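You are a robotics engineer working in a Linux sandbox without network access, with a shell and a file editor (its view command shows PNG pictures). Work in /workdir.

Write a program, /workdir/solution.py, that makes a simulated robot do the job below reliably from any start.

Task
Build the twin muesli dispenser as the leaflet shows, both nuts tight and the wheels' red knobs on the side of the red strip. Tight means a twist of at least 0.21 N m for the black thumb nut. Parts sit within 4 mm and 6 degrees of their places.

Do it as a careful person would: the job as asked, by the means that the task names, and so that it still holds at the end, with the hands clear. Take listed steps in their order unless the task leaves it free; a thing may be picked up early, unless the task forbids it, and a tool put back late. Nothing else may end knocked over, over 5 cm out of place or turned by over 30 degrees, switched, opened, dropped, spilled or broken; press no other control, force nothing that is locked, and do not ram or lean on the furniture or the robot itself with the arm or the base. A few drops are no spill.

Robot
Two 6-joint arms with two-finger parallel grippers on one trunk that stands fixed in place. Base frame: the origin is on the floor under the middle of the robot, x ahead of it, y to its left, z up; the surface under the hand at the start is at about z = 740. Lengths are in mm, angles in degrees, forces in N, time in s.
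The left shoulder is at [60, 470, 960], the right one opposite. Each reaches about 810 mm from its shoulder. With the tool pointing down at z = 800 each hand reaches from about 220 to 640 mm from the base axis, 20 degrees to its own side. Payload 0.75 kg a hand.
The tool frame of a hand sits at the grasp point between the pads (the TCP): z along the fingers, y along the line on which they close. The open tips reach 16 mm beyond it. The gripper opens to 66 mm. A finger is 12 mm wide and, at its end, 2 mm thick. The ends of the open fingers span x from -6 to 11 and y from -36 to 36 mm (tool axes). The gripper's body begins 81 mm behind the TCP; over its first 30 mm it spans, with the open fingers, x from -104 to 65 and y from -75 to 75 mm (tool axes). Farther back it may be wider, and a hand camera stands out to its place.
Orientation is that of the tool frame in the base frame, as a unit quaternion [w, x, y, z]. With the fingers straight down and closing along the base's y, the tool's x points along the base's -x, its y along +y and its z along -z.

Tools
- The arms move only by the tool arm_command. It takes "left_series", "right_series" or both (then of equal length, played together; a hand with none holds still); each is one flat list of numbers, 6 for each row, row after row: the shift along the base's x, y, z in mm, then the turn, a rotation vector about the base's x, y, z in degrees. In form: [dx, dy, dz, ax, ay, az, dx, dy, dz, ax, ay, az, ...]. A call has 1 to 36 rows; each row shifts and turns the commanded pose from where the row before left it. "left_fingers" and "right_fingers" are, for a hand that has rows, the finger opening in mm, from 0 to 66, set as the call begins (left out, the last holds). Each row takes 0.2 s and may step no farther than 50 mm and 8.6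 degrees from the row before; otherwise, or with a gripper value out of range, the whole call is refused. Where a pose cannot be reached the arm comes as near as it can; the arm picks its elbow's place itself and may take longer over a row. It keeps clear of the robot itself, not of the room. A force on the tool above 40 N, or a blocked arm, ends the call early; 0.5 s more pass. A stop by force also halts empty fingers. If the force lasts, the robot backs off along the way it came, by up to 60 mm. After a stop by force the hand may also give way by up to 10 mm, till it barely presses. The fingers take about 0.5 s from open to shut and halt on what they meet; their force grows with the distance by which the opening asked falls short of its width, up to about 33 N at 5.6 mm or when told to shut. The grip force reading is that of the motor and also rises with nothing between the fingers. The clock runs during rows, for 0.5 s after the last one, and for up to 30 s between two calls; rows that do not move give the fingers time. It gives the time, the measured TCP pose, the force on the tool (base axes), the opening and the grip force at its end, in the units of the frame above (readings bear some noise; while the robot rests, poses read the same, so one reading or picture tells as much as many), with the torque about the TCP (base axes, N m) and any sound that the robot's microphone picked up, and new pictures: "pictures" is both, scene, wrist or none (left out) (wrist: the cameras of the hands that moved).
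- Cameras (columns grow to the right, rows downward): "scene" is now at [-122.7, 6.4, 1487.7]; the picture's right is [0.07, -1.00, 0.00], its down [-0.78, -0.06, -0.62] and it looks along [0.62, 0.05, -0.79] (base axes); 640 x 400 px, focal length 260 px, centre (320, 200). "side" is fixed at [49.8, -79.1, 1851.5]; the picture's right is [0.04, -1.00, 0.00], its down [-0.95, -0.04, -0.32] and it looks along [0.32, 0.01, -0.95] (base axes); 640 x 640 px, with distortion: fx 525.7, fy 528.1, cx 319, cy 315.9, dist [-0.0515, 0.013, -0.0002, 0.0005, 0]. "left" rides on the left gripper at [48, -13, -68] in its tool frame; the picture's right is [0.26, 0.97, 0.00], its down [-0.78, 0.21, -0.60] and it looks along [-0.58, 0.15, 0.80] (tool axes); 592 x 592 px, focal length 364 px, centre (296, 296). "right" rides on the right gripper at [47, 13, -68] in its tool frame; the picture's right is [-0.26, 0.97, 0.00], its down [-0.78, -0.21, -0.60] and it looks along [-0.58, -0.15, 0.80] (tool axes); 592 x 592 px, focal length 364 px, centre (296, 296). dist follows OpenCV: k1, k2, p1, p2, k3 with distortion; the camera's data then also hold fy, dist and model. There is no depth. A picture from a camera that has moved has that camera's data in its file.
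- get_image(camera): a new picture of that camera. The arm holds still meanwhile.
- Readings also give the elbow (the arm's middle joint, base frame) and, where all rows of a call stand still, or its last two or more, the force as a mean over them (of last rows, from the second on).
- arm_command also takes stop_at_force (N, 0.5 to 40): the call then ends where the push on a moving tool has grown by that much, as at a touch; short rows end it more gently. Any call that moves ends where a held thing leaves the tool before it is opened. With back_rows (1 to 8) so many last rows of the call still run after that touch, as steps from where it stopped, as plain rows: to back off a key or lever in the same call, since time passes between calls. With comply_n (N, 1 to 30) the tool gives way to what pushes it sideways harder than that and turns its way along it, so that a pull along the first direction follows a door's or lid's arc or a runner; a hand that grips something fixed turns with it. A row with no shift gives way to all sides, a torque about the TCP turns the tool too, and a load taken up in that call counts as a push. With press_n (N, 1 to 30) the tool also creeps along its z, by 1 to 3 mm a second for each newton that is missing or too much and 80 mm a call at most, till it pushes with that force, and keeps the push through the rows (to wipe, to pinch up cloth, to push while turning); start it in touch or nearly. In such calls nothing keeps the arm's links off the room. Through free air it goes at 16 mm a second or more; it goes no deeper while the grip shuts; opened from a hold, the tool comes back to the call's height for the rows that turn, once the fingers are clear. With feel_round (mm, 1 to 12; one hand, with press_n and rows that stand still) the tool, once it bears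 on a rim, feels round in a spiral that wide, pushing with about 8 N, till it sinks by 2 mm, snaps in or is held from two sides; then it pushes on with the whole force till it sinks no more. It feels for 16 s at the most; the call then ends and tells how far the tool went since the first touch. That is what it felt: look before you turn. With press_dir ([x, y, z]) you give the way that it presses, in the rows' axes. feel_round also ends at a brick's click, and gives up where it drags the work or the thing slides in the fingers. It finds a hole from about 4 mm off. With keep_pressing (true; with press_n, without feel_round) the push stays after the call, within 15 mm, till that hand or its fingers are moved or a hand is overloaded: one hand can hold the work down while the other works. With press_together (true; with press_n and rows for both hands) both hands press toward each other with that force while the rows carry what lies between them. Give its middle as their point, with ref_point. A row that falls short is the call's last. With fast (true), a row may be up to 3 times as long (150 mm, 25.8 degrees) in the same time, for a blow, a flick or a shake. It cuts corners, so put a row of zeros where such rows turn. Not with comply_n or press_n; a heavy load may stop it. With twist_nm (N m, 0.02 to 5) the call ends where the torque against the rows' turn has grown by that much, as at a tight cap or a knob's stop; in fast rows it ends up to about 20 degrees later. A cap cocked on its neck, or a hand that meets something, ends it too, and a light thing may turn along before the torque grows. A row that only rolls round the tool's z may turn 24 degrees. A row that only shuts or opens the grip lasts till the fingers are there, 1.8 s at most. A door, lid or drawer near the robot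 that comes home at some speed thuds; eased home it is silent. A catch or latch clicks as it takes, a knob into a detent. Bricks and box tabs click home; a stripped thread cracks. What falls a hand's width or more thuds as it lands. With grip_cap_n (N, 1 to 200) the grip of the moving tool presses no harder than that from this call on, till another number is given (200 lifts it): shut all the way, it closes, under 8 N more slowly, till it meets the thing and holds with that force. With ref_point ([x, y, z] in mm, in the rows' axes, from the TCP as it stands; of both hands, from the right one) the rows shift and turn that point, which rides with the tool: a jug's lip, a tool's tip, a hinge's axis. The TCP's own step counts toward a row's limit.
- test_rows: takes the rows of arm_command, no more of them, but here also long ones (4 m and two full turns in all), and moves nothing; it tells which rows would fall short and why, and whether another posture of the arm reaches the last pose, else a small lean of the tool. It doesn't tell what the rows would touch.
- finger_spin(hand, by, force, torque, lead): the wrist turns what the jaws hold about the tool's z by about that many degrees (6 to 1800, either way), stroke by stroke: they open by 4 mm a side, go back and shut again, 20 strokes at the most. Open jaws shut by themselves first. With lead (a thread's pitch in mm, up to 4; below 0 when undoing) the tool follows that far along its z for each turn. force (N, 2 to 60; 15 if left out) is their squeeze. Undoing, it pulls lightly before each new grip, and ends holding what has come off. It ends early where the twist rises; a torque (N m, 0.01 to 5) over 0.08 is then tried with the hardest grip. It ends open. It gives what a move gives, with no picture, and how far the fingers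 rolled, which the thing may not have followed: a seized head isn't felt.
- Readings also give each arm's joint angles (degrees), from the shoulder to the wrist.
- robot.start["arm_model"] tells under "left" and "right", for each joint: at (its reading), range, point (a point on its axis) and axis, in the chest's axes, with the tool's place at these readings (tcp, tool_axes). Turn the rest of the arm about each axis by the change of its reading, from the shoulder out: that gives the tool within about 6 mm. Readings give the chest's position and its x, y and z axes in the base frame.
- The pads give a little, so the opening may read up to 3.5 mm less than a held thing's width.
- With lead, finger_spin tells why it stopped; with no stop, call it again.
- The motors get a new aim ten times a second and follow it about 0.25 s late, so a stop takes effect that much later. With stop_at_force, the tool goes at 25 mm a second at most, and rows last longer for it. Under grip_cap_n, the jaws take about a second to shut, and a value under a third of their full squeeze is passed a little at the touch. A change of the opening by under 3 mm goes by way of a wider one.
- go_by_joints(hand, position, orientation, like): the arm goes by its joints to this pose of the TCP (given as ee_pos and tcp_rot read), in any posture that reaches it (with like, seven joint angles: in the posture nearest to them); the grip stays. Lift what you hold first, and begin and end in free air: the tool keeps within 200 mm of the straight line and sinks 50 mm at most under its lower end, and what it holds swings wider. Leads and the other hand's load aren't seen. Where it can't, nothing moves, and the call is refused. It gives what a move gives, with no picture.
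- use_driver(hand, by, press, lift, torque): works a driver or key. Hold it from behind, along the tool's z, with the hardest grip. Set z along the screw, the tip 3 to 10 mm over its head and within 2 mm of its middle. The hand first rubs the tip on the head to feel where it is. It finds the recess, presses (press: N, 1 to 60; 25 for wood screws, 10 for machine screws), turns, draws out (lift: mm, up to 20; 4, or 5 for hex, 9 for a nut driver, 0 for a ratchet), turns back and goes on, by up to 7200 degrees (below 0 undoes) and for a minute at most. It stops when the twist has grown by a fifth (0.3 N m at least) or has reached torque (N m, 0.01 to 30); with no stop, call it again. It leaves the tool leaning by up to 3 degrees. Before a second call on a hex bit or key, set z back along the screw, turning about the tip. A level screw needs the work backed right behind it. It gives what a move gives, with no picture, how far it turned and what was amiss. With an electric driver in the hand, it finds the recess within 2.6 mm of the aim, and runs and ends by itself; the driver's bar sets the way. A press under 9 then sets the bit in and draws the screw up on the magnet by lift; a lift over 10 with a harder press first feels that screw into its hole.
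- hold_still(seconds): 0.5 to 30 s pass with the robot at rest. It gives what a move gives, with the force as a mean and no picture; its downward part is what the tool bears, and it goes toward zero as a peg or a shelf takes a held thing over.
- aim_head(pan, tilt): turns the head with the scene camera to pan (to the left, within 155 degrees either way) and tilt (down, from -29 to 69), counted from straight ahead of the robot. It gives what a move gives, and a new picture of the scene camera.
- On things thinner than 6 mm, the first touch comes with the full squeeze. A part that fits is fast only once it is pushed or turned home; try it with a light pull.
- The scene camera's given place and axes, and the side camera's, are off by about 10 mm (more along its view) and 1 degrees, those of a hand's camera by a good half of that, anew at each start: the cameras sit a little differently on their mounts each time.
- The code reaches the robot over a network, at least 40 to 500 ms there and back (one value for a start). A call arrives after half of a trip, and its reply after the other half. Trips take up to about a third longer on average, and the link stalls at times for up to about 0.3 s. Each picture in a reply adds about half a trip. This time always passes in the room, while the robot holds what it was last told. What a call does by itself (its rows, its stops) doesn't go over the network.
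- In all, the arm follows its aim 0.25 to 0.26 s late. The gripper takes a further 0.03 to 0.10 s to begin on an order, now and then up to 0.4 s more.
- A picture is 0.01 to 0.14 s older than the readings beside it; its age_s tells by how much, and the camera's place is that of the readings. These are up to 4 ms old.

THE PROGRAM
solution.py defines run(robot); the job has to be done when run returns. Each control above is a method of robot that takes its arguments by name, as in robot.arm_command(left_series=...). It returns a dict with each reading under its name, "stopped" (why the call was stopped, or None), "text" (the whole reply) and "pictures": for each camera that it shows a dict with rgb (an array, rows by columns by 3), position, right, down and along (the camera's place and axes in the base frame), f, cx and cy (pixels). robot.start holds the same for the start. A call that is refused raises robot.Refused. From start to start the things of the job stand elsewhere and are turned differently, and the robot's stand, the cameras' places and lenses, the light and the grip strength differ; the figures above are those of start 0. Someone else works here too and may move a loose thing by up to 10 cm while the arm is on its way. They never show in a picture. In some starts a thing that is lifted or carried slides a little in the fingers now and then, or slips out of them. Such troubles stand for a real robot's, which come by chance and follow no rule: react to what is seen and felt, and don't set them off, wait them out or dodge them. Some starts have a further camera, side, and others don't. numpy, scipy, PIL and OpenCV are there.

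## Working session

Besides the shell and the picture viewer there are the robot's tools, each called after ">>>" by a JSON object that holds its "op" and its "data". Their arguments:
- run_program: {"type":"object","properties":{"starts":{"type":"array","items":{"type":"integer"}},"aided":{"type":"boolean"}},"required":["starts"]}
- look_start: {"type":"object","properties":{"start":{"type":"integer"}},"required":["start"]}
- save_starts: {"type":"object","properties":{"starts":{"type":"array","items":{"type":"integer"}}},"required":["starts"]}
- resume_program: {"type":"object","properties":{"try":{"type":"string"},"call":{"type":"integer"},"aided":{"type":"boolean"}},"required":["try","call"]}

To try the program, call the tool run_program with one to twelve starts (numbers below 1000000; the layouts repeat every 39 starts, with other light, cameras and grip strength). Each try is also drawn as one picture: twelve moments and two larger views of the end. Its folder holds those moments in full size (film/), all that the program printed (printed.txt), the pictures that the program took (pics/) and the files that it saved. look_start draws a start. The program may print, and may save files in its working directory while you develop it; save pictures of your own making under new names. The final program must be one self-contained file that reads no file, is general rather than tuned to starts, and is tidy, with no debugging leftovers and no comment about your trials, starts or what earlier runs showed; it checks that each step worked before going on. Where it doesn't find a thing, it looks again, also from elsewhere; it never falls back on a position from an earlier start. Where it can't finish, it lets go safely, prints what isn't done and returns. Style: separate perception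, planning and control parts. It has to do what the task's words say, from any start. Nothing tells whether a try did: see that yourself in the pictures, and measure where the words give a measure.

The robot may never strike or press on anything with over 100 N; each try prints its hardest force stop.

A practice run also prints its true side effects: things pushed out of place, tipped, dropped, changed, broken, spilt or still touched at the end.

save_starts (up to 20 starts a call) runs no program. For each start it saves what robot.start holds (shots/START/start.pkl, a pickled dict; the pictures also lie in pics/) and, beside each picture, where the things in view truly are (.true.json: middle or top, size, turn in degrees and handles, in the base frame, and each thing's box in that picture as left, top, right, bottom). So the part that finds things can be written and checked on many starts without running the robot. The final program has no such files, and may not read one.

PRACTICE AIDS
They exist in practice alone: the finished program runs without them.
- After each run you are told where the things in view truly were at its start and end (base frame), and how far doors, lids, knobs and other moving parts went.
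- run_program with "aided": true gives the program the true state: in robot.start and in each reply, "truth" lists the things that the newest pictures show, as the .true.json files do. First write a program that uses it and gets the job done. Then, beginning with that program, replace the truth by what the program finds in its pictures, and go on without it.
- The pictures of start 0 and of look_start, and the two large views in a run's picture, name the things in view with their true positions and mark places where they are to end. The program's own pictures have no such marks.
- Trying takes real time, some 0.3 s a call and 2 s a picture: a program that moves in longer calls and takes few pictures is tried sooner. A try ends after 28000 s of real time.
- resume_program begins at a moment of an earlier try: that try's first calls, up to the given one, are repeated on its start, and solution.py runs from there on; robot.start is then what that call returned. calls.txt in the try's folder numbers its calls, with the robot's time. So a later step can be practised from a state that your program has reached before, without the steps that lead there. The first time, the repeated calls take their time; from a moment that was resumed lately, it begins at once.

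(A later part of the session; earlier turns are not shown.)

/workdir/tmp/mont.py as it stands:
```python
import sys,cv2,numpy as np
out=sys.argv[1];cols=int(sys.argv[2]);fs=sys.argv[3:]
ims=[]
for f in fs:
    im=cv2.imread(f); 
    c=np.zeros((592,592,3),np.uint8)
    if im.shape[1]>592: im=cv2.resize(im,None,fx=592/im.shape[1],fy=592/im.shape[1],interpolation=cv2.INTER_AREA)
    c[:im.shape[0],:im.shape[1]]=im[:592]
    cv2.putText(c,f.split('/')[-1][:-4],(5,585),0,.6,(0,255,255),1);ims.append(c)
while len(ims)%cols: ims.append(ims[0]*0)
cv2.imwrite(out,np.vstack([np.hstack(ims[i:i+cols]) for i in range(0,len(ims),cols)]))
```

```bash
cd /workdir; for s in 0 1 4 5 7 8 10 16 20 23 25; do echo "== $s"; awk '/TIGHTEN/{printf "\n%s %s tilt %s angle %s: ", $3,$4,$6,$8} /SCREW/{ if ($4<=10 || $9>0.2) printf "%s>%s t%s %s; ", $4,$7,$9,$12} /PRINT.*twists/{}' runs/014_start$s/log.txt | cut -c1-700; echo; done | grep -v '^$' | head -50
```

```text
== 0
TIGHTEN left tilt 0 angle 288: 10>9.8 t-0.02 ; 10>9.4 t0.02 ; 10>9.5 t0.00 ; 10>9.6 t-0.01 ; 10>9.6 t0.03 ; 10>9.4 t0.05 ; 10>9.5 t0.05 ; 10>9.6 t0.08 ; 10>9.8 t0.07 ; 10>9.6 t0.05 ; 10>9.7 t0.02 ; 10>9.8 t0.01 ; 10>9.4 t0.04 ; 10>9.5 t0.05 ; 10>9.4 t0.05 ; 10>9.6 t0.07 ; 10>9.3 t0.10 ; 10>9.3 t0.01 ; 10>9.1 t0.06 ; 10>8.9 t0.11 ; 10>8.6 t0.19 [119.0]; 4>2.5 t0.20 [116.0]; 4>2.4 t0.21 [114.0]; 4>2.3 t0.26 [112.0]; 4>2.4 t0.29 [112.0]; 4>2.5 t0.23 [111.0]; 4>2.8 t0.14 [111.0]; 10>9.4 t0.11 [111.0]; 10>7.8 t0.33 [108.0]; 4>1.7 t0.38 [107.0]; 4>1.7 t0.36 [106.0]; 
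TIGHTEN right tilt 0 angle 288: 10>9.5 t0.04 ; 10>9.6 t0.09 ; 10>9.3 t0.05 ; 10>9.1 t0.05 ; 10>9.1 t0.06 ; 10>9.2 t0.04 ; 10>9.1 t0.05 ; 10>9.3 t0.09 ; 10>9.2 t0.07 ; 10>9.2 t0.04 ; 10>9.2 t0.04 ; 10>9.1 t0.04 ; 10>9.3 t0.06 ; 10>9.2 t0.03 ; 10>9.1 t0.08 ; 10>9.2 t0.05 ; 10>8.7 t0.08 ; 10>8.9 t0.08 ; 10>8.8 t0.10 ; 10>8.3 t0.17 ; 4>2.3 t0.18 [170.0]; 4>2.0 t0.20 [168.0]; 4>2.1 t0.23 [165.0]; 4>1.8 t0.27 [164.0]; 4>1.8 t0.29 [162.0]; 4>1.7 t0.28 [160.0]; 4>1.4 t0.36 [159.0]; 4>1.1 t0.36 [158.0]; 
== 1
TIGHTEN left tilt 0 angle 288: 10>9.7 t0.04 ; 10>9.6 t0.07 ; 10>9.6 t0.05 ; 10>9.8 t0.02 ; 10>9.5 t0.01 ; 10>9.9 t0.06 ; 10>9.8 t0.09 ; 10>9.7 t0.04 ; 10>9.3 t0.06 ; 10>9.6 t0.05 ; 10>9.8 t0.05 ; 10>9.6 t0.04 ; 10>9.6 t0.07 ; 10>9.7 t0.03 ; 10>9.7 t0.06 ; 10>9.9 t0.04 ; 10>9.7 t0.05 ; 10>9.8 t0.07 ; 10>9.5 t0.06 ; 10>9.5 t0.08 ; 10>9.1 t0.13 ; 10>9.2 t0.12 [140.0]; 10>8.2 t0.24 [131.0]; 4>2.1 t0.29 [129.0]; 4>2.0 t0.36 [127.0]; 4>1.5 t0.32 [126.0]; 4>1.7 t0.34 [124.0]; 
TIGHTEN right tilt 0 angle 288: 10>9.5 t0.03 ; 10>9.9 t-0.02 ; 10>9.2 t0.08 ; 10>9.6 t0.03 ; 10>9.4 t0.09 ; 10>9.5 t-0.03 ; 10>9.5 t0.04 ; 10>9.8 t0.03 ; 10>9.6 t0.02 ; 10>9.7 t0.02 ; 10>9.6 t0.05 ; 10>9.6 t0.01 ; 10>9.5 t0.02 ; 10>9.4 t0.09 ; 10>9.3 t0.02 ; 10>8.9 t0.09 ; 10>9.3 t0.13 ; 10>8.6 t0.17 [-92.0]; 4>2.2 t0.21 [-94.0]; 4>2.3 t0.19 [-95.0]; 4>2.3 t0.23 [-98.0]; 4>2.0 t0.33 [-99.0]; 4>2.0 t0.31 [-101.0]; 4>1.7 t0.30 [-102.0]; 4>1.4 t0.37 [-103.0]; 4>1.3 t0.43 [-104.0]; 
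== 4
TIGHTEN left tilt 0 angle 288: 10>9.2 t0.05 ; 10>9.5 t-0.01 ; 10>9.7 t0.04 ; 10>9.8 t0.05 ; 10>10.0 t0.00 ; 10>10.3 t0.00 ; 10>9.2 t0.04 ; 10>9.3 t0.05 ; 10>9.3 t0.02 ; 10>9.8 t0.03 ; 10>9.5 t0.02 ; 10>9.6 t0.06 ; 10>9.0 t0.03 ; 10>9.1 t0.07 ; 10>9.0 t0.07 ; 10>9.4 t0.04 ; 10>8.6 t0.07 ; 10>9.1 t0.05 ; 10>9.0 t0.07 ; 10>8.8 t0.07 ; 10>8.8 t0.10 ; 10>8.8 t0.09 ; 10>9.2 t0.04 ; 10>8.9 t0.03 ; 10>9.1 t0.06 ; 10>9.2 t0.03 ; 10>9.4 t0.09 ; 10>9.1 t0.15 ; 10>8.5 t0.25 [105.0]; 4>2.1 t0.26 [103.0]; 4>2.1 t0.24 [102.0]; 4>1.6 t0.32 [100.0]; 4>2.0 t0.31 [99.0]; 4>1.7 t0.30 [99.0]; 4>2.1 t0.36 [97.0]; 4>1.4 t0.40 [97.0]; 
TIGHTEN right tilt 0 angle 288: 10>9.6 t0.08 ; 10>9.4 t0.07 ; 10>9.3 t0.05 ; 10>9.5 t0.07 ; 10>9.2 t0.00 ; 10>9.3 t0.06 ; 10>9.3 t0.04 ; 10>9.2 t0.05 ; 10>9.2 t0.04 ; 10>9.2 t0.08 ; 10>8.8 t0.07 ; 10>8.9 t0.07 ; 10>8.5 t0.09 ; 10>8.3 t0.16 ; 4>2.3 t0.20 [-47.0]; 4>2.1 t0.20 [-48.0]; 4>1.9 t0.23 [-50.0]; 4>1.8 t0.26 [-51.0]; 4>1.7 t0.31 [-53.0]; 4>1.6 t0.28 [-54.0]; 4>1.4 t0.33 [-55.0]; 4>1.1 t0.37 [-56.0]; 4>1.2 t0.34 [-57.0]; 
== 5
TIGHTEN left tilt 0 angle 288: 10>9.8 t0.05 ; 10>9.4 t0.01 ; 10>9.7 t0.01 ; 10>9.4 t0.01 ; 10>9.7 t0.06 ; 10>9.7 t0.01 ; 10>9.6 t-0.01 ; 10>9.3 t0.04 ; 10>9.3 t0.05 ; 10>9.5 t0.05 ; 10>9.4 t0.04 ; 10>9.3 t0.08 ; 10>8.8 t0.03 ; 10>8.9 t0.03 ; 10>8.8 t0.11 ; 10>8.7 t0.08 [-48.0]; 10>8.0 t0.19 ; 4>2.2 t0.25 [-59.0]; 4>2.2 t0.31 [-61.0]; 4>1.8 t0.31 [-63.0]; 4>1.7 t0.31 [-65.0]; 4>1.3 t0.33 [-66.0]; 4>1.2 t0.37 [-67.0]; 
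TIGHTEN right tilt 8 angle 168: 10>10.0 t0.06 ; 10>10.0 t0.05 ; 10>10.2 t0.08 ; 10>9.9 t0.09 ; 10>9.7 t0.10 ; 10>9.3 t0.17 ; 4>2.7 t0.18 [95.0]; 4>2.7 t0.21 [93.0]; 4>2.1 t0.31 [90.0]; 4>2.1 t0.25 [89.0]; 4>1.8 t0.30 [87.0]; 4>1.4 t0.40 [86.0]; 4>1.4 t0.39 [84.0]; 
== 7
TIGHTEN left tilt 0 angle 288: 10>9.6 t0.06 ; 10>9.8 t-0.01 ; 10>9.6 t0.06 ; 10>10.1 t0.03 ; 10>10.3 t-0.04 ; 10>9.7 t0.03 ; 10>9.7 t0.02 ; 10>9.6 t0.01 ; 10>9.8 t0.07 ; 10>9.6 t0.04 ; 10>9.6 t0.05 ; 10>9.4 t0.08 ; 10>9.4 t0.02 ; 10>9.5 t0.03 ; 10>9.6 t0.04 ; 10>9.5 t0.02 ; 10>9.2 t0.06 ; 10>9.2 t0.07 ; 10>9.4 t0.02 ; 10>9.4 t0.06 ; 10>9.2 t0.07 ; 10>9.2 t0.15 ; 10>8.8 t0.17 [-99.0]; 4>2.2 t0.25 [-101.0]; 4>2.5 t0.22 [-103.0]; 4>3.4 t0.03 [-103.0]; 10>8.1 t0.26 ; 4>1.8 t0.28 [-106.0]; 4>1.5 t0.30 [-107.0]; 4>1.5 t0.38 [-108.0]; 4>1.9 t0.33 [-109.0]; 
TIGHTEN right tilt 0 angle 288: 10>9.7 t0.01 ; 10>9.8 t0.04 ; 10>9.5 t0.07 ; 10>9.7 t0.00 ; 10>9.7 t0.06 ; 10>9.7 t0.05 ; 10>9.6 t0.04 ; 10>9.3 t0.00 ; 10>9.3 t0.03 ; 10>9.1 t0.05 ; 10>9.1 t0.11 ; 10>8.9 t0.09 [-76.0]; 10>8.3 t0.17 ; 4>2.3 t0.22 [-87.0]; 4>2.2 t0.25 [-89.0]; 4>2.3 t0.25 [-92.0]; 4>1.7 t0.35 [-93.0]; 4>1.9 t0.32 [-95.0]; 4>1.2 t0.36 [-96.0]; 
== 8
TIGHTEN left tilt 8 angle 160: 10>9.4 t0.11 ; 10>9.9 t0.11 [73.0]; 10>9.9 t0.07 [64.0]; 10>10.1 t0.03 ; 10>10.2 t0.02 ; 10>9.9 t0.05 ; 10>10.0 t0.04 ; 10>9.9 t0.02 ; 10>9.7 t0.04 ; 10>9.2 t0.09 ; 10>9.1 t0.17 ; 4>2.7 t0.16 [-9.0]; 4>2.3 t0.20 [-11.0]; 4>2.3 t0.21 [-13.0]; 4>2.2 t0.22 [-15.0]; 4>2.2 t0.21 [-16.0]; 4>1.8 t0.21 [-18.0]; 4>1.9 t0.25 [-19.0]; 4>1.5 t0.27 [-20.0]; 4>1.9 t0.20 [-21.0]; 4>1.4 t0.33 [-22.0]; 4>1.5 t0.38 [-23.0]; 4>1.1 t0.30 [-24.0]; 
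TIGHTEN right tilt 0 angle 288: 10>10.0 t0.01 ; 10>9.5 t0.08 ; 10>9.7 t0.06 ; 10>9.5 t0.06 ; 10>10.0 t0.00 ; 10>9.8 t-0.00 ; 10>10.0 t0.02 ; 10>10.5 t0.00 ; 10>10.1 t0.01 ; 10>10.1 t-0.01 ; 10>9.9 t0.02 ; 10>10.1 t0.04 ; 10>9.6 t0.11 ; 10>9.1 t0.19 [63.0]; 4>2.9 t0.18 [60.0]; 4>2.8 t0.21 [57.0]; 4>2.4 t0.27 [55.0]; 4>2.5 t0.29 [53.0]; 4>2.1 t0.36 [51.0]; 4>1.8 t0.36 [49.0]; 
== 10
TIGHTEN right tilt 8 angle 136: 10>10.3 t0.02 ; 10>10.3 t0.09 ; 10>10.3 t0.08 ; 10>10.3 t0.05 ; 10>9.9 t0.05 ; 10>9.7 t0.09 ; 10>9.8 t0.01 ; 10>9.1 t0.16 ; 4>3.4 t0.09 ; 10>9.1 t0.09 ; 10>8.9 t0.21 ; 4>2.2 t0.24 [-38.0]; 4>2.3 t0.24 [-41.0]; 4>2.2 t0.28 [-43.0]; 4>2.1 t0.34 [-45.0]; 4>2.0 t0.34 [-47.0]; 4>1.9 t0.37 [-48.0]; 
TIGHTEN left tilt 0 angle 288: 10>9.4 t0.04 ; 10>9.5 t0.01 ; 10>9.3 t0.02 ; 10>9.3 t0.02 ; 10>9.7 t-0.01 ; 10>9.7 t0.03 ; 10>9.5 t0.03 ; 10>9.7 t0.02 ; 10>9.6 t0.00 ; 10>9.7 t0.04 ; 10>9.6 t0.04 ; 10>9.3 t0.10 ; 10>9.1 t0.16 [3.0]; 4>2.7 t0.17 [0.0]; 4>2.6 t0.22 [-2.0]; 4>2.4 t0.26 [-5.0]; 4>2.2 t0.29 [-7.0]; 4>1.9 t0.34 [-9.0]; 4>1.8 t0.33 [-10.0]; 4>1.7 t0.37 [-12.0]; 
== 16
TIGHTEN left tilt 0 angle 288: 10>9.9 t0.02 ; 10>10.0 t0.02 ; 10>9.8 t0.01 ; 10>9.9 t-0.01 ; 10>9.7 t0.04 ; 10>9.7 t0.09 ; 10>9.9 t0.04 ; 10>9.5 t0.06 ; 10>9.7 t0.03 ; 10>9.6 t0.03 ; 10>9.8 t0.02 ; 10>9.7 t0.05 ; 10>9.5 t-0.00 ; 10>9.8 t0.05 ; 10>9.8 t0.04 ; 10>9.8 t0.05 ; 10>10.2 t0.00 ; 10>10.3 t-0.01 ; 10>9.8 t0.05 ; 10>9.7 t0.04 ; 10>9.6 t0.09 ; 10>8.9 t0.16 ; 4>2.7 t0.26 [136.0]; 4>2.6 t0.30 [134.0]; 4>2.2 t0.35 [132.0]; 4>1.9 t0.34 [130.0]; 4>1.6 t0.39 [129.0]; 
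TIGHTEN right tilt 0 angle 288: 10>9.4 t0.00 ; 10>9.5 t0.09 ; 10>9.3 t0.07 ; 10>9.6 t0.05 ; 10>9.4 t0.05 ; 10>9.2 t0.12 ; 10>9.3 t0.07 [-169.0]; 10>9.5 t0.04 ; 10>9.3 t0.07 ; 10>9.5 t0.05 ; 10>9.3 t0.06 ; 10>9.1 t0.07 ; 10>9.2 t0.12 ; 10>9.0 t0.18 [126.0]; 4>2.6 t0.19 [123.0]; 4>2.5 t0.23 [121.0]; 4>2.1 t0.27 [118.0]; 4>2.2 t0.25 [116.0]; 4>1.9 t0.26 [114.0]; 4>1.7 t0.31 [113.0]; 4>1.6 t0.34 [111.0]; 4>1.4 t0.39 [110.0]; 
== 20
TIGHTEN left tilt 0 angle 288: 10>9.4 t0.01 ; 10>9.7 t0.01 ; 10>9.7 t0.03 ; 10>9.9 t0.03 ; 10>9.3 t0.08 ; 10>9.4 t0.07 ; 10>9.3 t0.09 ; 10>9.5 t0.06 ; 10>9.2 t0.04 ; 10>9.2 t0.08 ; 10>9.0 t0.07 ; 10>9.0 t0.05 ; 10>9.2 t0.04 ; 10>9.2 t0.08 ; 10>9.0 t0.08 ; 10>9.2 t0.02 ; 10>9.0 t0.04 ; 10>9.0 t0.07 ; 10>9.0 t0.04 ; 10>9.1 t0.06 ; 10>9.3 t0.08 ; 10>9.1 t0.04 ; 10>9.6 t0.06 ; 10>9.5 t0.06 ; 10>9.2 t0.06 ; 10>9.1 t0.10 ; 10>9.5 t0.06 [-45.0]; 10>9.2 t0.18 ; 4>2.7 t0.12 [-48.0]; 10>8.8 t0.22 [-54.0]; 4>2.5 t0.30 [-56.0]; 4>2.2 t0.29 [-58.0]; 4>2.0 t0.31 [-58.0]; 4>1.5 t0.32 [-60.0]; 4>1.4 t0.32 [-60.0]; 4>1.5 t0.28 [-61.0]; 4>1.7 t0.42 [-62.0]; 
TIGHTEN right tilt 0 angle 288: 10>9.7 t0.01 ; 10>9.6 t0.01 ; 10>9.5 t0.04 ; 10>9.4 t0.06 ; 10>9.2 t0.08 ; 10>9.1 t0.02 ; 10>9.3 t0.08 ; 10>9.2 t0.03 ; 10>9.2 t0.05 ; 10>9.0 t0.04 ; 10>9.1 t0.05 ; 10>8.6 t0.15 ; 10>8.1 t0.23 [145.0]; 4>2.1 t0.27 [143.0]; 4>1.7 t0.23 [142.0]; 4>1.5 t0.29 [140.0]; 4>1.4 t0.35 [139.0]; 4>1.4 t0.37 [137.0]; 
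== 23
TIGHTEN left tilt 0 angle 288: 10>9.2 t0.02 ; 10>9.1 t0.06 ; 10>9.0 t0.08 ; 10>9.1 t0.07 ; 10>9.4 t0.07 ; 10>9.2 t0.04 ; 10>9.4 t0.03 ; 10>9.6 t0.02 ; 10>9.4 t0.03 ; 10>9.6 t0.00 ; 10>9.7 t-0.00 ; 10>9.4 t0.01 ; 10>9.6 t0.00 ; 10>9.2 t0.02 ; 10>9.8 t-0.01 ; 10>9.5 t-0.00 ; 10>10.0 t0.00 ; 10>9.5 t0.06 ; 10>9.5 t0.03 ; 10>9.6 t0.09 ; 10>9.0 t0.16 ; 4>2.8 t0.14 [-89.0]; 10>8.2 t0.26 [-97.0]; 4>2.0 t0.25 [-99.0]; 4>2.0 t0.30 [-101.0]; 4>1.8 t0.27 [-103.0]; 4>1.8 t0.33 [-104.0]; 4>1.5 t0.40 [-106.0]; 
TIGHTEN right tilt 0 angle 288: 10>9.6 t0.07 ; 10>9.9 t0.06 ; 10>9.8 t0.03 ; 10>9.7 t0.03 ; 10>10.0 t0.02 ; 10>10.1 t0.04 ; 10>9.9 t0.02 ; 10>9.8 t0.00 ; 10>9.8 t0.06 ; 10>10.1 t0.01 ; 10>10.2 t0.02 ; 10>9.9 t0.02 ; 10>10.0 t0.01 ; 10>10.0 t0.02 ; 10>9.7 t0.04 ; 10>9.5 t0.12 ; 10>8.7 t0.21 [-113.0]; 4>2.8 t0.21 [-113.0]; 4>3.1 t0.18 [-114.0]; 4>3.4 t0.09 [-114.0]; 10>8.6 t0.18 ; 4>2.1 t0.31 [-116.0]; 4>1.9 t0.35 [-118.0]; 4>1.8 t0.34 [-119.0]; 
== 25
TIGHTEN left tilt 0 angle 288: 10>9.4 t0.06 ; 10>9.5 t0.07 ; 10>9.6 t0.03 ; 10>9.6 t0.07 ; 10>9.8 t0.01 ; 10>9.6 t0.02 ; 10>9.8 t0.04 ; 10>9.6 t0.07 ; 10>9.3 t0.10 ; 10>9.4 t0.10 [16.0]; 10>9.4 t0.06 ; 10>9.3 t0.06 ; 10>9.2 t0.07 ; 10>9.5 t0.05 ; 10>9.8 t0.04 ; 10>9.5 t0.07 ; 10>9.5 t0.03 ; 10>9.3 t0.01 ; 10>9.3 t0.10 ; 10>9.3 t0.05 [-82.0]; 10>9.0 t0.09 ; 10>9.0 t0.07 ; 10>9.0 t0.16 ; 4>2.3 t0.22 [-112.0]; 4>2.8 t0.19 [-115.0]; 4>2.2 t0.20 [-118.0]; 4>1.9 t0.31 [-119.0]; 4>2.0 t0.30 [-121.0]; 4>1.4 t0.34 [-123.0]; 4>1.9 t0.34 [-124.0]; 4>1.5 t0.35 [-126.0]; 
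TIGHTEN right tilt 16 angle 120: 10>9.1 t0.07 ; 10>9.7 t0.01 ; 10>9.3 t0.10 ; 10>10.5 t0.03 [-16.0]; 10>10.3 t0.19 ; 4>3.8 t0.09 [-22.0]; 10>10.7 t0.12 ; 10>10.5 t0.21 [-29.0]; 4>2.9 t0.22 [-30.0]; 4>2.8 t0.22 [-31.0]; 4>3.1 t0.25 [-32.0]; 4>2.5 t0.21 [-32.0]; 4>2.5 t0.25 [-33.0]; 4>2.6 t0.23 [-33.0]; 4>2.1 t0.22 [-34.0]; 4>2.4 t0.22 [-35.0]; 4>2.3 t0.26 [-35.0]; 4>3.5 t0.06 [-35.0]; 10>10.3 t-0.02 ; 10>7.9 t0.26 ; 4>2.8 t0.19 [-36.0]; 4>3.5 t0.01 [-36.0]; 10>9.9 t0.04 ; 10>8.8 t0.32 ; 4>2.5 t0.27 [-36.0]; 4>2.3 t0.25 [-37.0]; 4>2.9 t0.25 [-37.0]; 4>2.8 t0.25 [-38.0]; 4>3.3 t0.12 [-38.0]; 10>12.1 t-0.02 [-38.0]; 10>10.6 t0.11 ; 10>7.5 t0.28 [-39.0]; 4>2.2 t0.20 [-39.0]; 4>2.8 t0.17 [-39.0]; 
TIGHTEN right tilt 16 angle 120: 10>7.1 t0.40 ; 4>1.9 t0.27 [-43.0]; 4>2.2 t0.22 [-43.0]; 4>2.7 t0.22 [-43.0]; 4>2.9 t0.17 [-43.0]; 4>3.1 t0.16 [-43.0]; 4>4.6 t-0.14 [-43.0]; 10>11.4 t0.06 ; 10>10.2 t0.20 ; 4>2.8 t0.23 [-44.0]; 4>3.2 t0.21 [-44.0]; 4>4.9 t-0.06 [-44.0]; 10>11.7 t0.03 ; 10>7.0 t0.37 ; 4>1.8 t0.29 [-44.0]; 4>2.2 t0.26 [-45.0]; 4>3.3 t0.09 [-45.0]; 10>10.2 t0.05 ; 10>9.9 t0.19 ; 4>3.1 t0.14 [-45.0]; 10>12.8 t-0.20 [-45.0]; 10>12.2 t-0.11 ; 10>6.9 t0.36 ; 4>1.7 t0.33 [-45.0]; 4>2.2 t0.25 [-46.0]; 4>2.1 t0.27 [-46.0]; 4>2.6 t0.20 [-46.0]; 4>2.8 t0.22 [-46.0]; 4>3.4 t0.13 [-46.0]; 10>11.4 t0.05 [-46.0]; 10>10.7 t0.15 ; 4>3.2 t0.16 [-46.0]; 4>3.5 t0.15 [-46.0]; 4>4.2 t0.04 [-46.0];
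```

```bash
cd /workdir; for d in runs/012_* runs/013_* runs/014_*; do echo "== $d picks $(grep -c PICK $d/log.txt)"; grep -E "PRINT Setback|FORCED|TEXT" $d/log.txt | grep -v "forced drop" | cut -c1-150 | uniq -f2 | head -12; done 2>&1 | grep -v "twist\b.*grown\|stopped: the twist" | cut -c1-150 | head -120
```

```text
== runs/012_start0 picks 0
== runs/012_start1 picks 0
== runs/012_start10 picks 0
== runs/012_start18 picks 0
== runs/012_start2 picks 0
== runs/012_start22 picks 0
== runs/012_start3 picks 0
== runs/012_start6 picks 0
== runs/013_start0 picks 5
[90 366s] PRINT Setback: the yoke does not go in.
[91 370s] PRINT Setback: there is no place to put the yoke down.
== runs/013_start1 picks 6
[172 678s] TEXT arm_command stopped in row 19 (left hand): the torque grew by the amount asked; the commanded pose is now the measured one | stopped: 
[173 680s] TEXT arm_command stopped in row 4 (left hand): the torque grew by the amount asked; the commanded pose is now the measured one | stopped: s
[280 925s] TEXT arm_command stopped in row 5 (left hand): the torque grew by the amount asked; the commanded pose is now the measured one | stopped: s
[281 927s] TEXT arm_command stopped in row 4 (left hand): the torque grew by the amount asked; the commanded pose is now the measured one | stopped: s
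[300 969s] TEXT arm_command stopped in row 6 (left hand): the torque grew by the amount asked; the commanded pose is now the measured one | stopped: s
[301 971s] TEXT arm_command stopped in row 4 (left hand): the torque grew by the amount asked; the commanded pose is now the measured one | stopped: s
[320 1013s] TEXT arm_command stopped in row 6 (left hand): the torque grew by the amount asked; the commanded pose is now the measured one | stopped: 
[321 1015s] TEXT arm_command stopped in row 4 (left hand): the torque grew by the amount asked; the commanded pose is now the measured one | stopped: 
[339 1056s] TEXT arm_command stopped in row 7 (left hand): the torque grew by the amount asked; the commanded pose is now the measured one | stopped: 
[340 1058s] TEXT arm_command stopped in row 4 (left hand): the torque grew by the amount asked; the commanded pose is now the measured one | stopped: 
[357 1096s] TEXT arm_command stopped in row 7 (left hand): the torque grew by the amount asked; the commanded pose is now the measured one | stopped: 
[358 1098s] TEXT arm_command stopped in row 4 (left hand): the torque grew by the amount asked; the commanded pose is now the measured one | stopped: 
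== runs/013_start10 picks 5
[98 394s] PRINT Setback: the left arm cannot reach its aim.
== runs/013_start18 picks 11
[36 157s] PRINT Setback: the nut is not where it was.
[86 350s] PRINT Setback: the robot refused a call (row 15 steps farther than a row can; nothing moved).
[230 977s] TEXT arm_command stopped in row 27 (left hand): the torque grew by the amount asked; the commanded pose is now the measured one | stopped: 
[231 980s] TEXT arm_command stopped in row 4 (left hand): the torque grew by the amount asked; the commanded pose is now the measured one | stopped: s
[237 1000s] TEXT arm_command stopped in row 4 (left hand): the torque grew by the amount asked; the commanded pose is now the measured one | stopped: 
[247 1035s] TEXT arm_command stopped in row 16 (left hand): the torque grew by the amount asked; the commanded pose is now the measured one | stopped:
[248 1037s] TEXT arm_command stopped in row 4 (left hand): the torque grew by the amount asked; the commanded pose is now the measured one | stopped: 
[267 1092s] TEXT arm_command stopped in row 16 (left hand): the torque grew by the amount asked; the commanded pose is now the measured one | stopped:
[268 1095s] TEXT arm_command stopped in row 4 (left hand): the torque grew by the amount asked; the commanded pose is now the measured one | stopped: 
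[275 1113s] TEXT arm_command stopped in row 3 (left hand): the torque grew by the amount asked; the commanded pose is now the measured one | stopped: 
[276 1116s] TEXT arm_command stopped in row 4 (left hand): the torque grew by the amount asked; the commanded pose is now the measured one | stopped: 
[286 1145s] TEXT arm_command stopped in row 16 (left hand): the torque grew by the amount asked; the commanded pose is now the measured one | stopped:
== runs/013_start2 picks 6
[164 614s] TEXT arm_command stopped in row 29 (left hand): the torque grew by the amount asked; the commanded pose is now the measured one | stopped: 
[165 616s] TEXT arm_command stopped in row 4 (left hand): the torque grew by the amount asked; the commanded pose is now the measured one | stopped: s
[180 655s] TEXT arm_command stopped in row 12 (left hand): the torque grew by the amount asked; the commanded pose is now the measured one | stopped: 
[181 657s] TEXT arm_command stopped in row 4 (left hand): the torque grew by the amount asked; the commanded pose is now the measured one | stopped: s
[200 698s] TEXT arm_command stopped in row 13 (left hand): the torque grew by the amount asked; the commanded pose is now the measured one | stopped: 
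[201 700s] TEXT arm_command stopped in row 4 (left hand): the torque grew by the amount asked; the commanded pose is now the measured one | stopped: s
[218 737s] TEXT arm_command stopped in row 14 (left hand): the torque grew by the amount asked; the commanded pose is now the measured one | stopped: 
[219 739s] TEXT arm_command stopped in row 4 (left hand): the torque grew by the amount asked; the commanded pose is now the measured one | stopped: s
[237 778s] TEXT arm_command stopped in row 14 (left hand): the torque grew by the amount asked; the commanded pose is now the measured one | stopped: 
[238 780s] TEXT arm_command stopped in row 4 (left hand): the torque grew by the amount asked; the commanded pose is now the measured one | stopped: s
[248 800s] TEXT arm_command stopped in row 5 (left hand): the torque grew by the amount asked; the commanded pose is now the measured one | stopped: s
[249 802s] TEXT arm_command stopped in row 4 (left hand): the torque grew by the amount asked; the commanded pose is now the measured one | stopped: s
== runs/013_start22 picks 6
[149 595s] TEXT arm_command stopped in row 13 (left hand): the torque grew by the amount asked; the commanded pose is now the measured one | stopped: 
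[150 597s] TEXT arm_command stopped in row 4 (left hand): the torque grew by the amount asked; the commanded pose is now the measured one | stopped: s
[157 609s] TEXT arm_command stopped in row 3 (left hand): the torque grew by the amount asked; the commanded pose is now the measured one | stopped: s
[158 611s] TEXT arm_command stopped in row 4 (left hand): the torque grew by the amount asked; the commanded pose is now the measured one | stopped: s
[159 612s] TEXT arm_command stopped in row 3 (left hand): the torque grew by the amount asked; the commanded pose is now the measured one | stopped: s
[165 632s] TEXT arm_command stopped in row 10 (left hand): the torque grew by the amount asked; the commanded pose is now the measured one | stopped: 
[166 634s] TEXT arm_command stopped in row 4 (left hand): the torque grew by the amount asked; the commanded pose is now the measured one | stopped: s
[173 651s] TEXT arm_command stopped in row 8 (left hand): the torque grew by the amount asked; the commanded pose is now the measured one | stopped: s
[174 653s] TEXT arm_command stopped in row 4 (left hand): the torque grew by the amount asked; the commanded pose is now the measured one | stopped: s
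[177 664s] TEXT arm_command stopped in row 12 (left hand): the torque grew by the amount asked; the commanded pose is now the measured one | stopped: 
[182 677s] TEXT arm_command stopped in row 10 (left hand): the torque grew by the amount asked; the commanded pose is now the measured one | stopped: 
[183 678s] TEXT arm_command stopped in row 4 (left hand): the torque grew by the amount asked; the commanded pose is now the measured one | stopped: s
== runs/013_start3 picks 6
[15 88s] PRINT Setback: the cup is not where it was.
[157 615s] TEXT arm_command stopped in row 17 (left hand): the torque grew by the amount asked; the commanded pose is now the measured one | stopped: 
[158 620s] TEXT arm_command stopped in row 14 (left hand): the torque grew by the amount asked; the commanded pose is now the measured one | stopped: 
[159 623s] TEXT arm_command stopped in row 4 (left hand): the torque grew by the amount asked; the commanded pose is now the measured one | stopped: s
[175 674s] TEXT arm_command stopped in row 28 (left hand): the torque grew by the amount asked; the commanded pose is now the measured one | stopped: 
[176 676s] TEXT arm_command stopped in row 4 (left hand): the torque grew by the amount asked; the commanded pose is now the measured one | stopped: s
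[182 689s] TEXT arm_command stopped in row 3 (left hand): the torque grew by the amount asked; the commanded pose is now the measured one | stopped: s
[183 691s] TEXT arm_command stopped in row 4 (left hand): the torque grew by the amount asked; the commanded pose is now the measured one | stopped: s
[195 722s] TEXT arm_command stopped in row 13 (left hand): the torque grew by the amount asked; the commanded pose is now the measured one | stopped: 
[196 724s] TEXT arm_command stopped in row 4 (left hand): the torque grew by the amount asked; the commanded pose is now the measured one | stopped: s
[202 737s] TEXT arm_command stopped in row 3 (left hand): the torque grew by the amount asked; the commanded pose is now the measured one | stopped: s
[203 740s] TEXT arm_command stopped in row 4 (left hand): the torque grew by the amount asked; the commanded pose is now the measured one | stopped: s
== runs/013_start6 picks 8
[73 294s] TEXT arm_command stopped in row 15 (left hand): the held thing left the tool; the commanded pose is now the measured one | stopped: stopped 
[73 294s] PRINT Setback: the left arm was stopped (stopped in row 15 (left hand): the held thing left the tool; the commanded pose is now the measured
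[87 347s] PRINT Setback: the left hand did not close on its part.
[186 778s] TEXT arm_command stopped in row 24 (left hand): the torque grew by the amount asked; the commanded pose is now the measured one | stopped: 
[187 782s] TEXT arm_command stopped in row 8 (left hand): the torque grew by the amount asked; the commanded pose is now the measured one | stopped: s
[188 784s] TEXT arm_command stopped in row 4 (left hand): the torque grew by the amount asked; the commanded pose is now the measured one | stopped: s
[189 788s] TEXT arm_command stopped in row 5 (left hand): the torque grew by the amount asked; the commanded pose is now the measured one | stopped: s
[198 818s] TEXT arm_command stopped in row 4 (left hand): the torque grew by the amount asked; the commanded pose is now the measured one | stopped: s
[199 826s] TEXT arm_command stopped in row 20 (left hand): the torque grew by the amount asked; the commanded pose is now the measured one | stopped: 
[200 828s] TEXT arm_command stopped in row 4 (left hand): the torque grew by the amount asked; the commanded pose is now the measured one | stopped: s
[272 1000s] TEXT arm_command stopped in row 4 (left hand): the torque grew by the amount asked; the commanded pose is now the measured one | stopped: 
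[278 1014s] TEXT arm_command stopped in row 3 (left hand): the torque grew by the amount asked; the commanded pose is now the measured one | stopped: 
== runs/014_start0 picks 15
[315 1181s] PRINT Setback: the wheel is not where it was.
== runs/014_start1 picks 16
[365 1329s] PRINT Setback: the hopper is not where it was.
[426 1559s] PRINT Setback: the lid is not seen in the hand.
== runs/014_start10 picks 15
== runs/014_start11 picks 2
[56 269s] PRINT Setback: the cup does not go in.
[122 549s] PRINT Setback: there is no place to put the cup down.
== runs/014_start16 picks 14
[14 88s] PRINT Setback: the cup is not where it was.
[330 1156s] TEXT arm_command stopped in row 6 (right hand): the held thing left the tool; the commanded pose is now the measured one | stopped: stoppe
[330 1156s] FORCED DROP wheel at row 6 of 22 [ 430.8 -259.7  875.4]
[374 1317s] FORCED DROP hopper at row 12 of 19 [ 520.8 -185.4  966. ]
[382 1341s] PRINT Setback: there is no way to take the hopper to its place.
[387 1375s] PRINT Setback: the hopper is not where it was.
[392 1397s] PRINT Setback: there is no way to take the hopper to its place.
== runs/014_start20 picks 13
[43 178s] TEXT arm_command stopped in row 8 (left hand): the held thing left the tool; the commanded pose is now the measured one | stopped: stopped i
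[43 178s] PRINT Setback: the left arm was stopped (stopped in row 8 (left hand): the held thing left the tool; the commanded p
[366 1215s] FORCED DROP hopper at row 9 of 19 [538.1 198.7 953.6]
[367 1216s] TEXT arm_command heard: thud | stopped: None
[374 1240s] PRINT Setback: there is no way to take the hopper to its place.
== runs/014_start23 picks 15
[381 1279s] FORCED DROP hopper at row 3 of 20 [516.7 346.1 866.1]
[453 1549s] FORCED DROP lid at row 22 of 27 [ 393.    31.9 1088.6]
[454 1550s] TEXT arm_command heard: thud | stopped: None
[467 1612s] PRINT Setback: the lid is not where it was.
== runs/014_start25 picks 9
```

```bash
cd /workdir; for d in runs/014_start{25,4,5,7,8}; do echo "== $d picks $(grep -c PICK $d/log.txt)"; grep -E "PRINT Setback|FORCED|TEXT" $d/log.txt | grep -v "forced drop\|torque grew" | cut -c1-130 | uniq -f2 | head -12; done; echo; grep -B8 -A12 "lid is not seen in the hand" runs/014_start1/log.txt | cut -c1-220; echo; grep -B4 -A8 "^\[43 178s\] TEXT" runs/014_start20/log.txt | cut -c1-220
```

```text
== runs/014_start25 picks 9
[385 1260s] PRINT Setback: the nut does not get tight.
[471 1505s] PRINT Setback: the chamber is not where it was.
[476 1537s] PRINT Setback: there is no way to take the chamber to its place.
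== runs/014_start4 picks 19
[23 110s] PRINT Setback: the cup is not where it was.
[298 1013s] FORCED DROP chamber at row 1 of 17 [ 549.8 -243.7  816.5]
[343 1164s] FORCED DROP wheel at row 17 of 36 [ 396.2 -243.6  858.6]
[344 1166s] TEXT arm_command heard: thud | stopped: None
[383 1300s] FORCED DROP hopper at row 14 of 19 [471.8 -86.  980.1]
[432 1473s] FORCED DROP lid at row 20 of 26 [ 442.7  -90.4 1077.6]
[433 1474s] TEXT arm_command heard: thud | stopped: None
== runs/014_start5 picks 16
== runs/014_start7 picks 9
[13 76s] PRINT Setback: the cup is not where it was.
[319 1144s] FORCED DROP chamber at row 8 of 14 [ 483.8 -198.4  930.2]
[327 1174s] PRINT Setback: there is no way to take the chamber to its place.
== runs/014_start8 picks 15
[115 434s] PRINT Setback: the nut does not go in.
[363 1306s] FORCED DROP wheel at row 4 of 16 [ 438.4 -374.7  836.8]
[415 1494s] FORCED DROP hopper at row 10 of 18 [ 528.1 -205.5  981.5]
[423 1521s] PRINT Setback: there is no way to take the hopper to its place.

[418 1533s] STATE install the lid at +50 mm along the base
[420 1544s]  look r lid 0.85/170/1  F[ 2.  0. -1.] op 41.8  0.4s
[420 1544s] PICK lid right [ 395.7 -552.2  756. ] lean 0 tilt 20 drop 0.0 q [  0.7  12.5 124.7 -25.3  43.8 109.2]
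[421 1548s]  look r lid 0.82/163/2  togo[  7.8 -12.7 -30.1  -1.1  -0.   -0.5] F[3. 1. 1.] op 41.8  0.3s
[422 1550s]  look r lid 0.77/148/1  togo[ 8.4 -3.9 -3.  -0.9 -0.2 -0.3] F[-2.  0. -1.] op 41.8  0.3s
[423 1553s]  look r lid 0.77/146/1  togo[ 9.1 -2.2 -1.8 -0.8 -0.6 -0.6] F[-0. -0. -3.] op 41.8  0.1s
[424 1555s]  look r lid 0.76/145/1  togo[ 7.1 -1.3 -2.2 -0.3 -0.6 -0.4] F[ 1.  0. -1.] op 41.8  0.1s
[426 1559s]  look r   inhand[-0.6  6.4  2.5 -0.2 -0.4  0.5] F[ 1.  0. -1.] op 20.3  0.9s
[426 1559s] PRINT Setback: the lid is not seen in the hand.
[426 1559s] STATE clear_hands
[427 1568s]  look r bas 0.82/20/3  off[-5.4 -5.6 13.6 -1.7  0.8 -0.8] inhand[-0.6  6.4  2.5 -0.2 -0.4  0.5] F[ 1.  0. -1.] op 20.3  1.6s
[428 1572s]  look r   off[-1.3 -6.4  5.  -1.5 -0.  -0.6] inhand[-0.6  6.4  2.5 -0.2 -0.4  0.5] F[ 4.  1. -1.] op 20.3  1.1s
[429 1576s]  look r   off[-1.1 -5.4 -0.2 -1.1 -0.  -1.1] inhand[-0.6  6.4  2.5 -0.2 -0.4  0.5] F[-1. -1.  2.] op 20.4  1.2s
[429 1576s]   PRESS lid to -1.5  -> h -0.2 
[431 1582s]  look r WIDE(0.47) lid 0.86/167/3 bas 0.83/62/1 yok 0.89/25/0  togo[ 10.8  21.1 -53.1   2.2  -1.3 -69.5] F[ 3.  1. -1.] op 42.5  1.5s
[431 1582s] PLACED lid table [ 4.7 -7.7 -0.1  0.2  0.1 -0.5]
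[433 1592s]  look l bas 0.84/471/1 hop 0.84/277/10 hop 0.89/376/2 lid 0.88/53/0  F[-1. -2. -0.] op 66.0  0.9s
[435 1603s]  look r bas 0.81/446/1 hop 0.92/467/7 yok 0.86/128/2 lid 0.89/78/0  F[3. 4. 2.] op 66.0  0.9s
[435 1603s] PREPARE None 0s
[435 1603s] STATE install the lid at +50 mm along the base
[436 1612s]  look r lid 0.87/168/1 bas 0.86/83/1 yok 0.83/30/0 pil 0.95/33/1  F[ 2.  1. -0.] op 42.0  0.7s

[39 168s]  look l hop 0.89/437/2 pil 0.82/95/1 nut 0.81/91/8 whe 0.77/84/0  F[ 2. -1. -1.] op 44.0  0.7s
[39 168s] PICK pillar left [335.1 349.7 780.1] lean 0 tilt 0 drop 0.0 q [-23.    2.5 126.1  -1.7  52.   -1.2]
[40 171s]  look l hop 0.98/250/0 pil 0.80/105/0 nut 0.79/93/0 whe 0.80/83/0  togo[ -1.2  -0.6 -28.3   0.   -0.    0.1] F[-1. -0. -1.] op 44.0  0.3s
[41 173s]  look l hop 0.94/208/0 pil 0.81/116/0 nut 0.80/95/0 whe 0.79/88/0  togo[ 0.4 -0.9  0.7 -0.  -0.3  0. ] F[ 0.  0. -1.] op 44.0  0.5s
[43 178s] TEXT arm_command stopped in row 8 (left hand): the held thing left the tool; the commanded pose is now the measured one | stopped: stopped in row 8 (left hand): the held thing left the tool; the commanded pose 
[43 178s] PRINT Setback: the left arm was stopped (stopped in row 8 (left hand): the held thing left the tool; the commanded p
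[43 178s] STATE clear_hands
[47 185s] GLIMPSE ['pillar [325. 342. 780.] 0']
[47 185s]   TRUE [('black pillar', [333.0, 342.0, 780.0], -91.0, 0), ('black pillar', [580.0, -115.0, 780.0], 49.0, 0)]
[48 190s]  look l bas 0.78/657/1 yok 0.83/237/0 hop 0.96/208/1 cha 0.86/205/1 whe 0.87/145/0 cup 0.88/164/0 cup 0.83/132/0 pil 0.95/72/0 cha 0.93/72/0  togo[ -53.6  220.1 -173.6    0.2   -0.    60.2] F[-2.  3. -2.] op 65
[50 200s]  look r bas 0.74/654/1 yok 0.86/257/1 hop 0.89/294/1 cha 0.82/204/0 cup 0.82/163/1 cup 0.79/130/0 whe 0.72/101/0 lid 0.72/107/0 pil 0.90/90/1 cha 0.84/22/0 nut 0.73/23/0  togo[ -47.9  418.7 -186.8   -0.1   -0. 
[52 210s]  look l bas 0.80/331/2 hop 0.84/290/1 cha 0.84/184/0 cup 0.79/98/0 whe 0.84/94/0 lid 0.83/86/0 pil 0.93/63/0 nut 0.86/64/0 cup 0.79/41/0 pil 0.93/81/0  togo[  69.7  -33.2 -193.7   -0.1   -0.1   40. ] F[ 1. -1. 
[52 210s] PREPARE None 3s
```

```bash
cd /workdir; sed -n '420,426p' runs/014_start1/calls.txt | cut -c1-400; grep -B6 -A3 "^\[73 294s\] TEXT" runs/013_start6/log.txt | cut -c1-200; python tmp/mont.py tmp/m.png 3 runs/014_start1/o4{20,22,24,26,36,38}.jpg; sed -n '/^\[436/,/^\[445/p' runs/014_start1/log.txt | cut -c1-200
```

```text
420 1544.4 s arm_command
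421 1547.5 s arm_command
422 1550.4 s arm_command
423 1552.6 s arm_command
424 1554.7 s arm_command
425 1556.8 s arm_command
426 1559.4 s arm_command
[66 265s] STATE install the yoke at +0 mm along the base
[68 276s]  look l yok 0.92/245/16 lid 0.86/118/1 bas 0.84/80/2 whe 0.84/113/1 nut 0.82/53/0  F[ 3. -3. -1.] op 65.5  0.6s
[68 276s] PICK yoke left [322.9  45.3 745. ] lean 0 tilt 10 drop 0.0 q [-56.3  33.5  90.3  -5.1  48.4  39.6]
[69 280s]  look l yok 0.92/240/6 whe 0.83/123/1 lid 0.87/118/0 nut 0.73/56/0 bas 0.84/30/0  togo[ -1.1  -4.3 -27.4   0.1   0.    0.1] F[ 2. -2. -1.] op 65.5  0.6s
[70 283s]  look l yok 0.92/234/5 whe 0.73/119/2 lid 0.93/90/0 nut 0.79/60/1  togo[ 1.2 -0.5  0.1 -0.3 -0.1  0.2] F[-1.  2. -1.] op 65.5  0.4s
[72 288s]  look l *yok 0.91/226/2 whe 0.82/49/2 lid 0.89/120/0 nut 0.74/57/0 bas 0.96/19/0  inhand[-0.  -0.   0.1 -0.2  0.  -0. ] F[ 0. -2. -2.] op 57.4  0.8s
[73 294s] TEXT arm_command stopped in row 15 (left hand): the held thing left the tool; the commanded pose is now the measured one | stopped: stopped in row 15 (left hand): the held thing left the too
[73 294s] PRINT Setback: the left arm was stopped (stopped in row 15 (left hand): the held thing left the tool; the commanded pose is now the measured one).
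[73 294s] STATE clear_hands
[77 304s] GLIMPSE ['yoke [382.  36. 745.] 0']
[436 1612s]  look r lid 0.87/168/1 bas 0.86/83/1 yok 0.83/30/0 pil 0.95/33/1  F[ 2.  1. -0.] op 42.0  0.7s
[436 1612s] PICK lid right [ 479.6 -307.7  755.9] lean 0 tilt 20 drop 0.0 q [ 10.7  24.4 105.6  27.   43.1 -86. ]
[437 1615s]  look r lid 0.87/158/0 bas 0.86/75/0 yok 0.80/31/0 pil 0.94/35/0  togo[  5.9  12.8 -25.2   1.   -0.4   0.7] F[ 1. -0. -0.] op 42.0  0.7s
[438 1618s]  look r lid 0.80/138/3 bas 0.84/74/1 yok 0.96/27/0 cup 0.64/19/0  togo[ 2.8  3.7  2.   0.9 -0.2  0.8] F[ 1.  0. -2.] op 42.0  0.5s
[439 1621s]  look r lid 0.80/140/4 bas 0.84/77/1 yok 0.93/26/0 cup 0.55/19/0  togo[ 2.9  1.   1.3  0.3 -0.5  0.3] F[ 2.  0. -1.] op 42.0  0.3s
[440 1623s]  look r lid 0.81/142/4 bas 0.84/73/2 yok 0.96/26/0 cup 0.52/22/0  togo[ 1.5  1.4  0.6  0.4 -0.2  0.2] F[-1. -0. -0.] op 42.0  0.3s
[442 1628s]  look r *lid 0.80/116/3 bas 0.89/44/0  inhand[-1.7  0.2  0.3 -0.1 -0.5 -0.5] F[ 4.  1. -2.] op 20.1  0.6s
[443 1636s]  look r *lid 0.74/117/1 hop 0.84/238/4 hop 0.74/159/3 yok 0.67/76/4 bas 0.70/34/0  off[ 0.2  6.8 20.   0.2  1.1  1.1] inhand[-1.6  0.2  0.2 -0.1 -0.5 -0.5] F[7. 5. 3.] op 20.1  0.7s
[444 1640s]  look r *lid 0.76/116/0 hop 0.77/226/5 hop 0.72/171/1 yok 0.68/77/4 bas 0.65/29/0  off[ 2.3  1.9 12.5 -0.1  0.3  0.3] inhand[-1.6  0.3  0.2 -0.1 -0.5 -0.5] F[-3. -4. -2.] op 20.1  0.9s
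[445 1642s]  look r *lid 0.76/116/0 hop 0.72/213/6 hop 0.72/170/3 yok 0.72/82/0 bas 0.64/35/1  off[-0.1 -0.2 12.7 -0.1  0.2  0.3] inhand[-1.6  0.3  0.2 -0.1 -0.5 -0.5] F[-4. -4. -4.] op 20.1  0.6s
```

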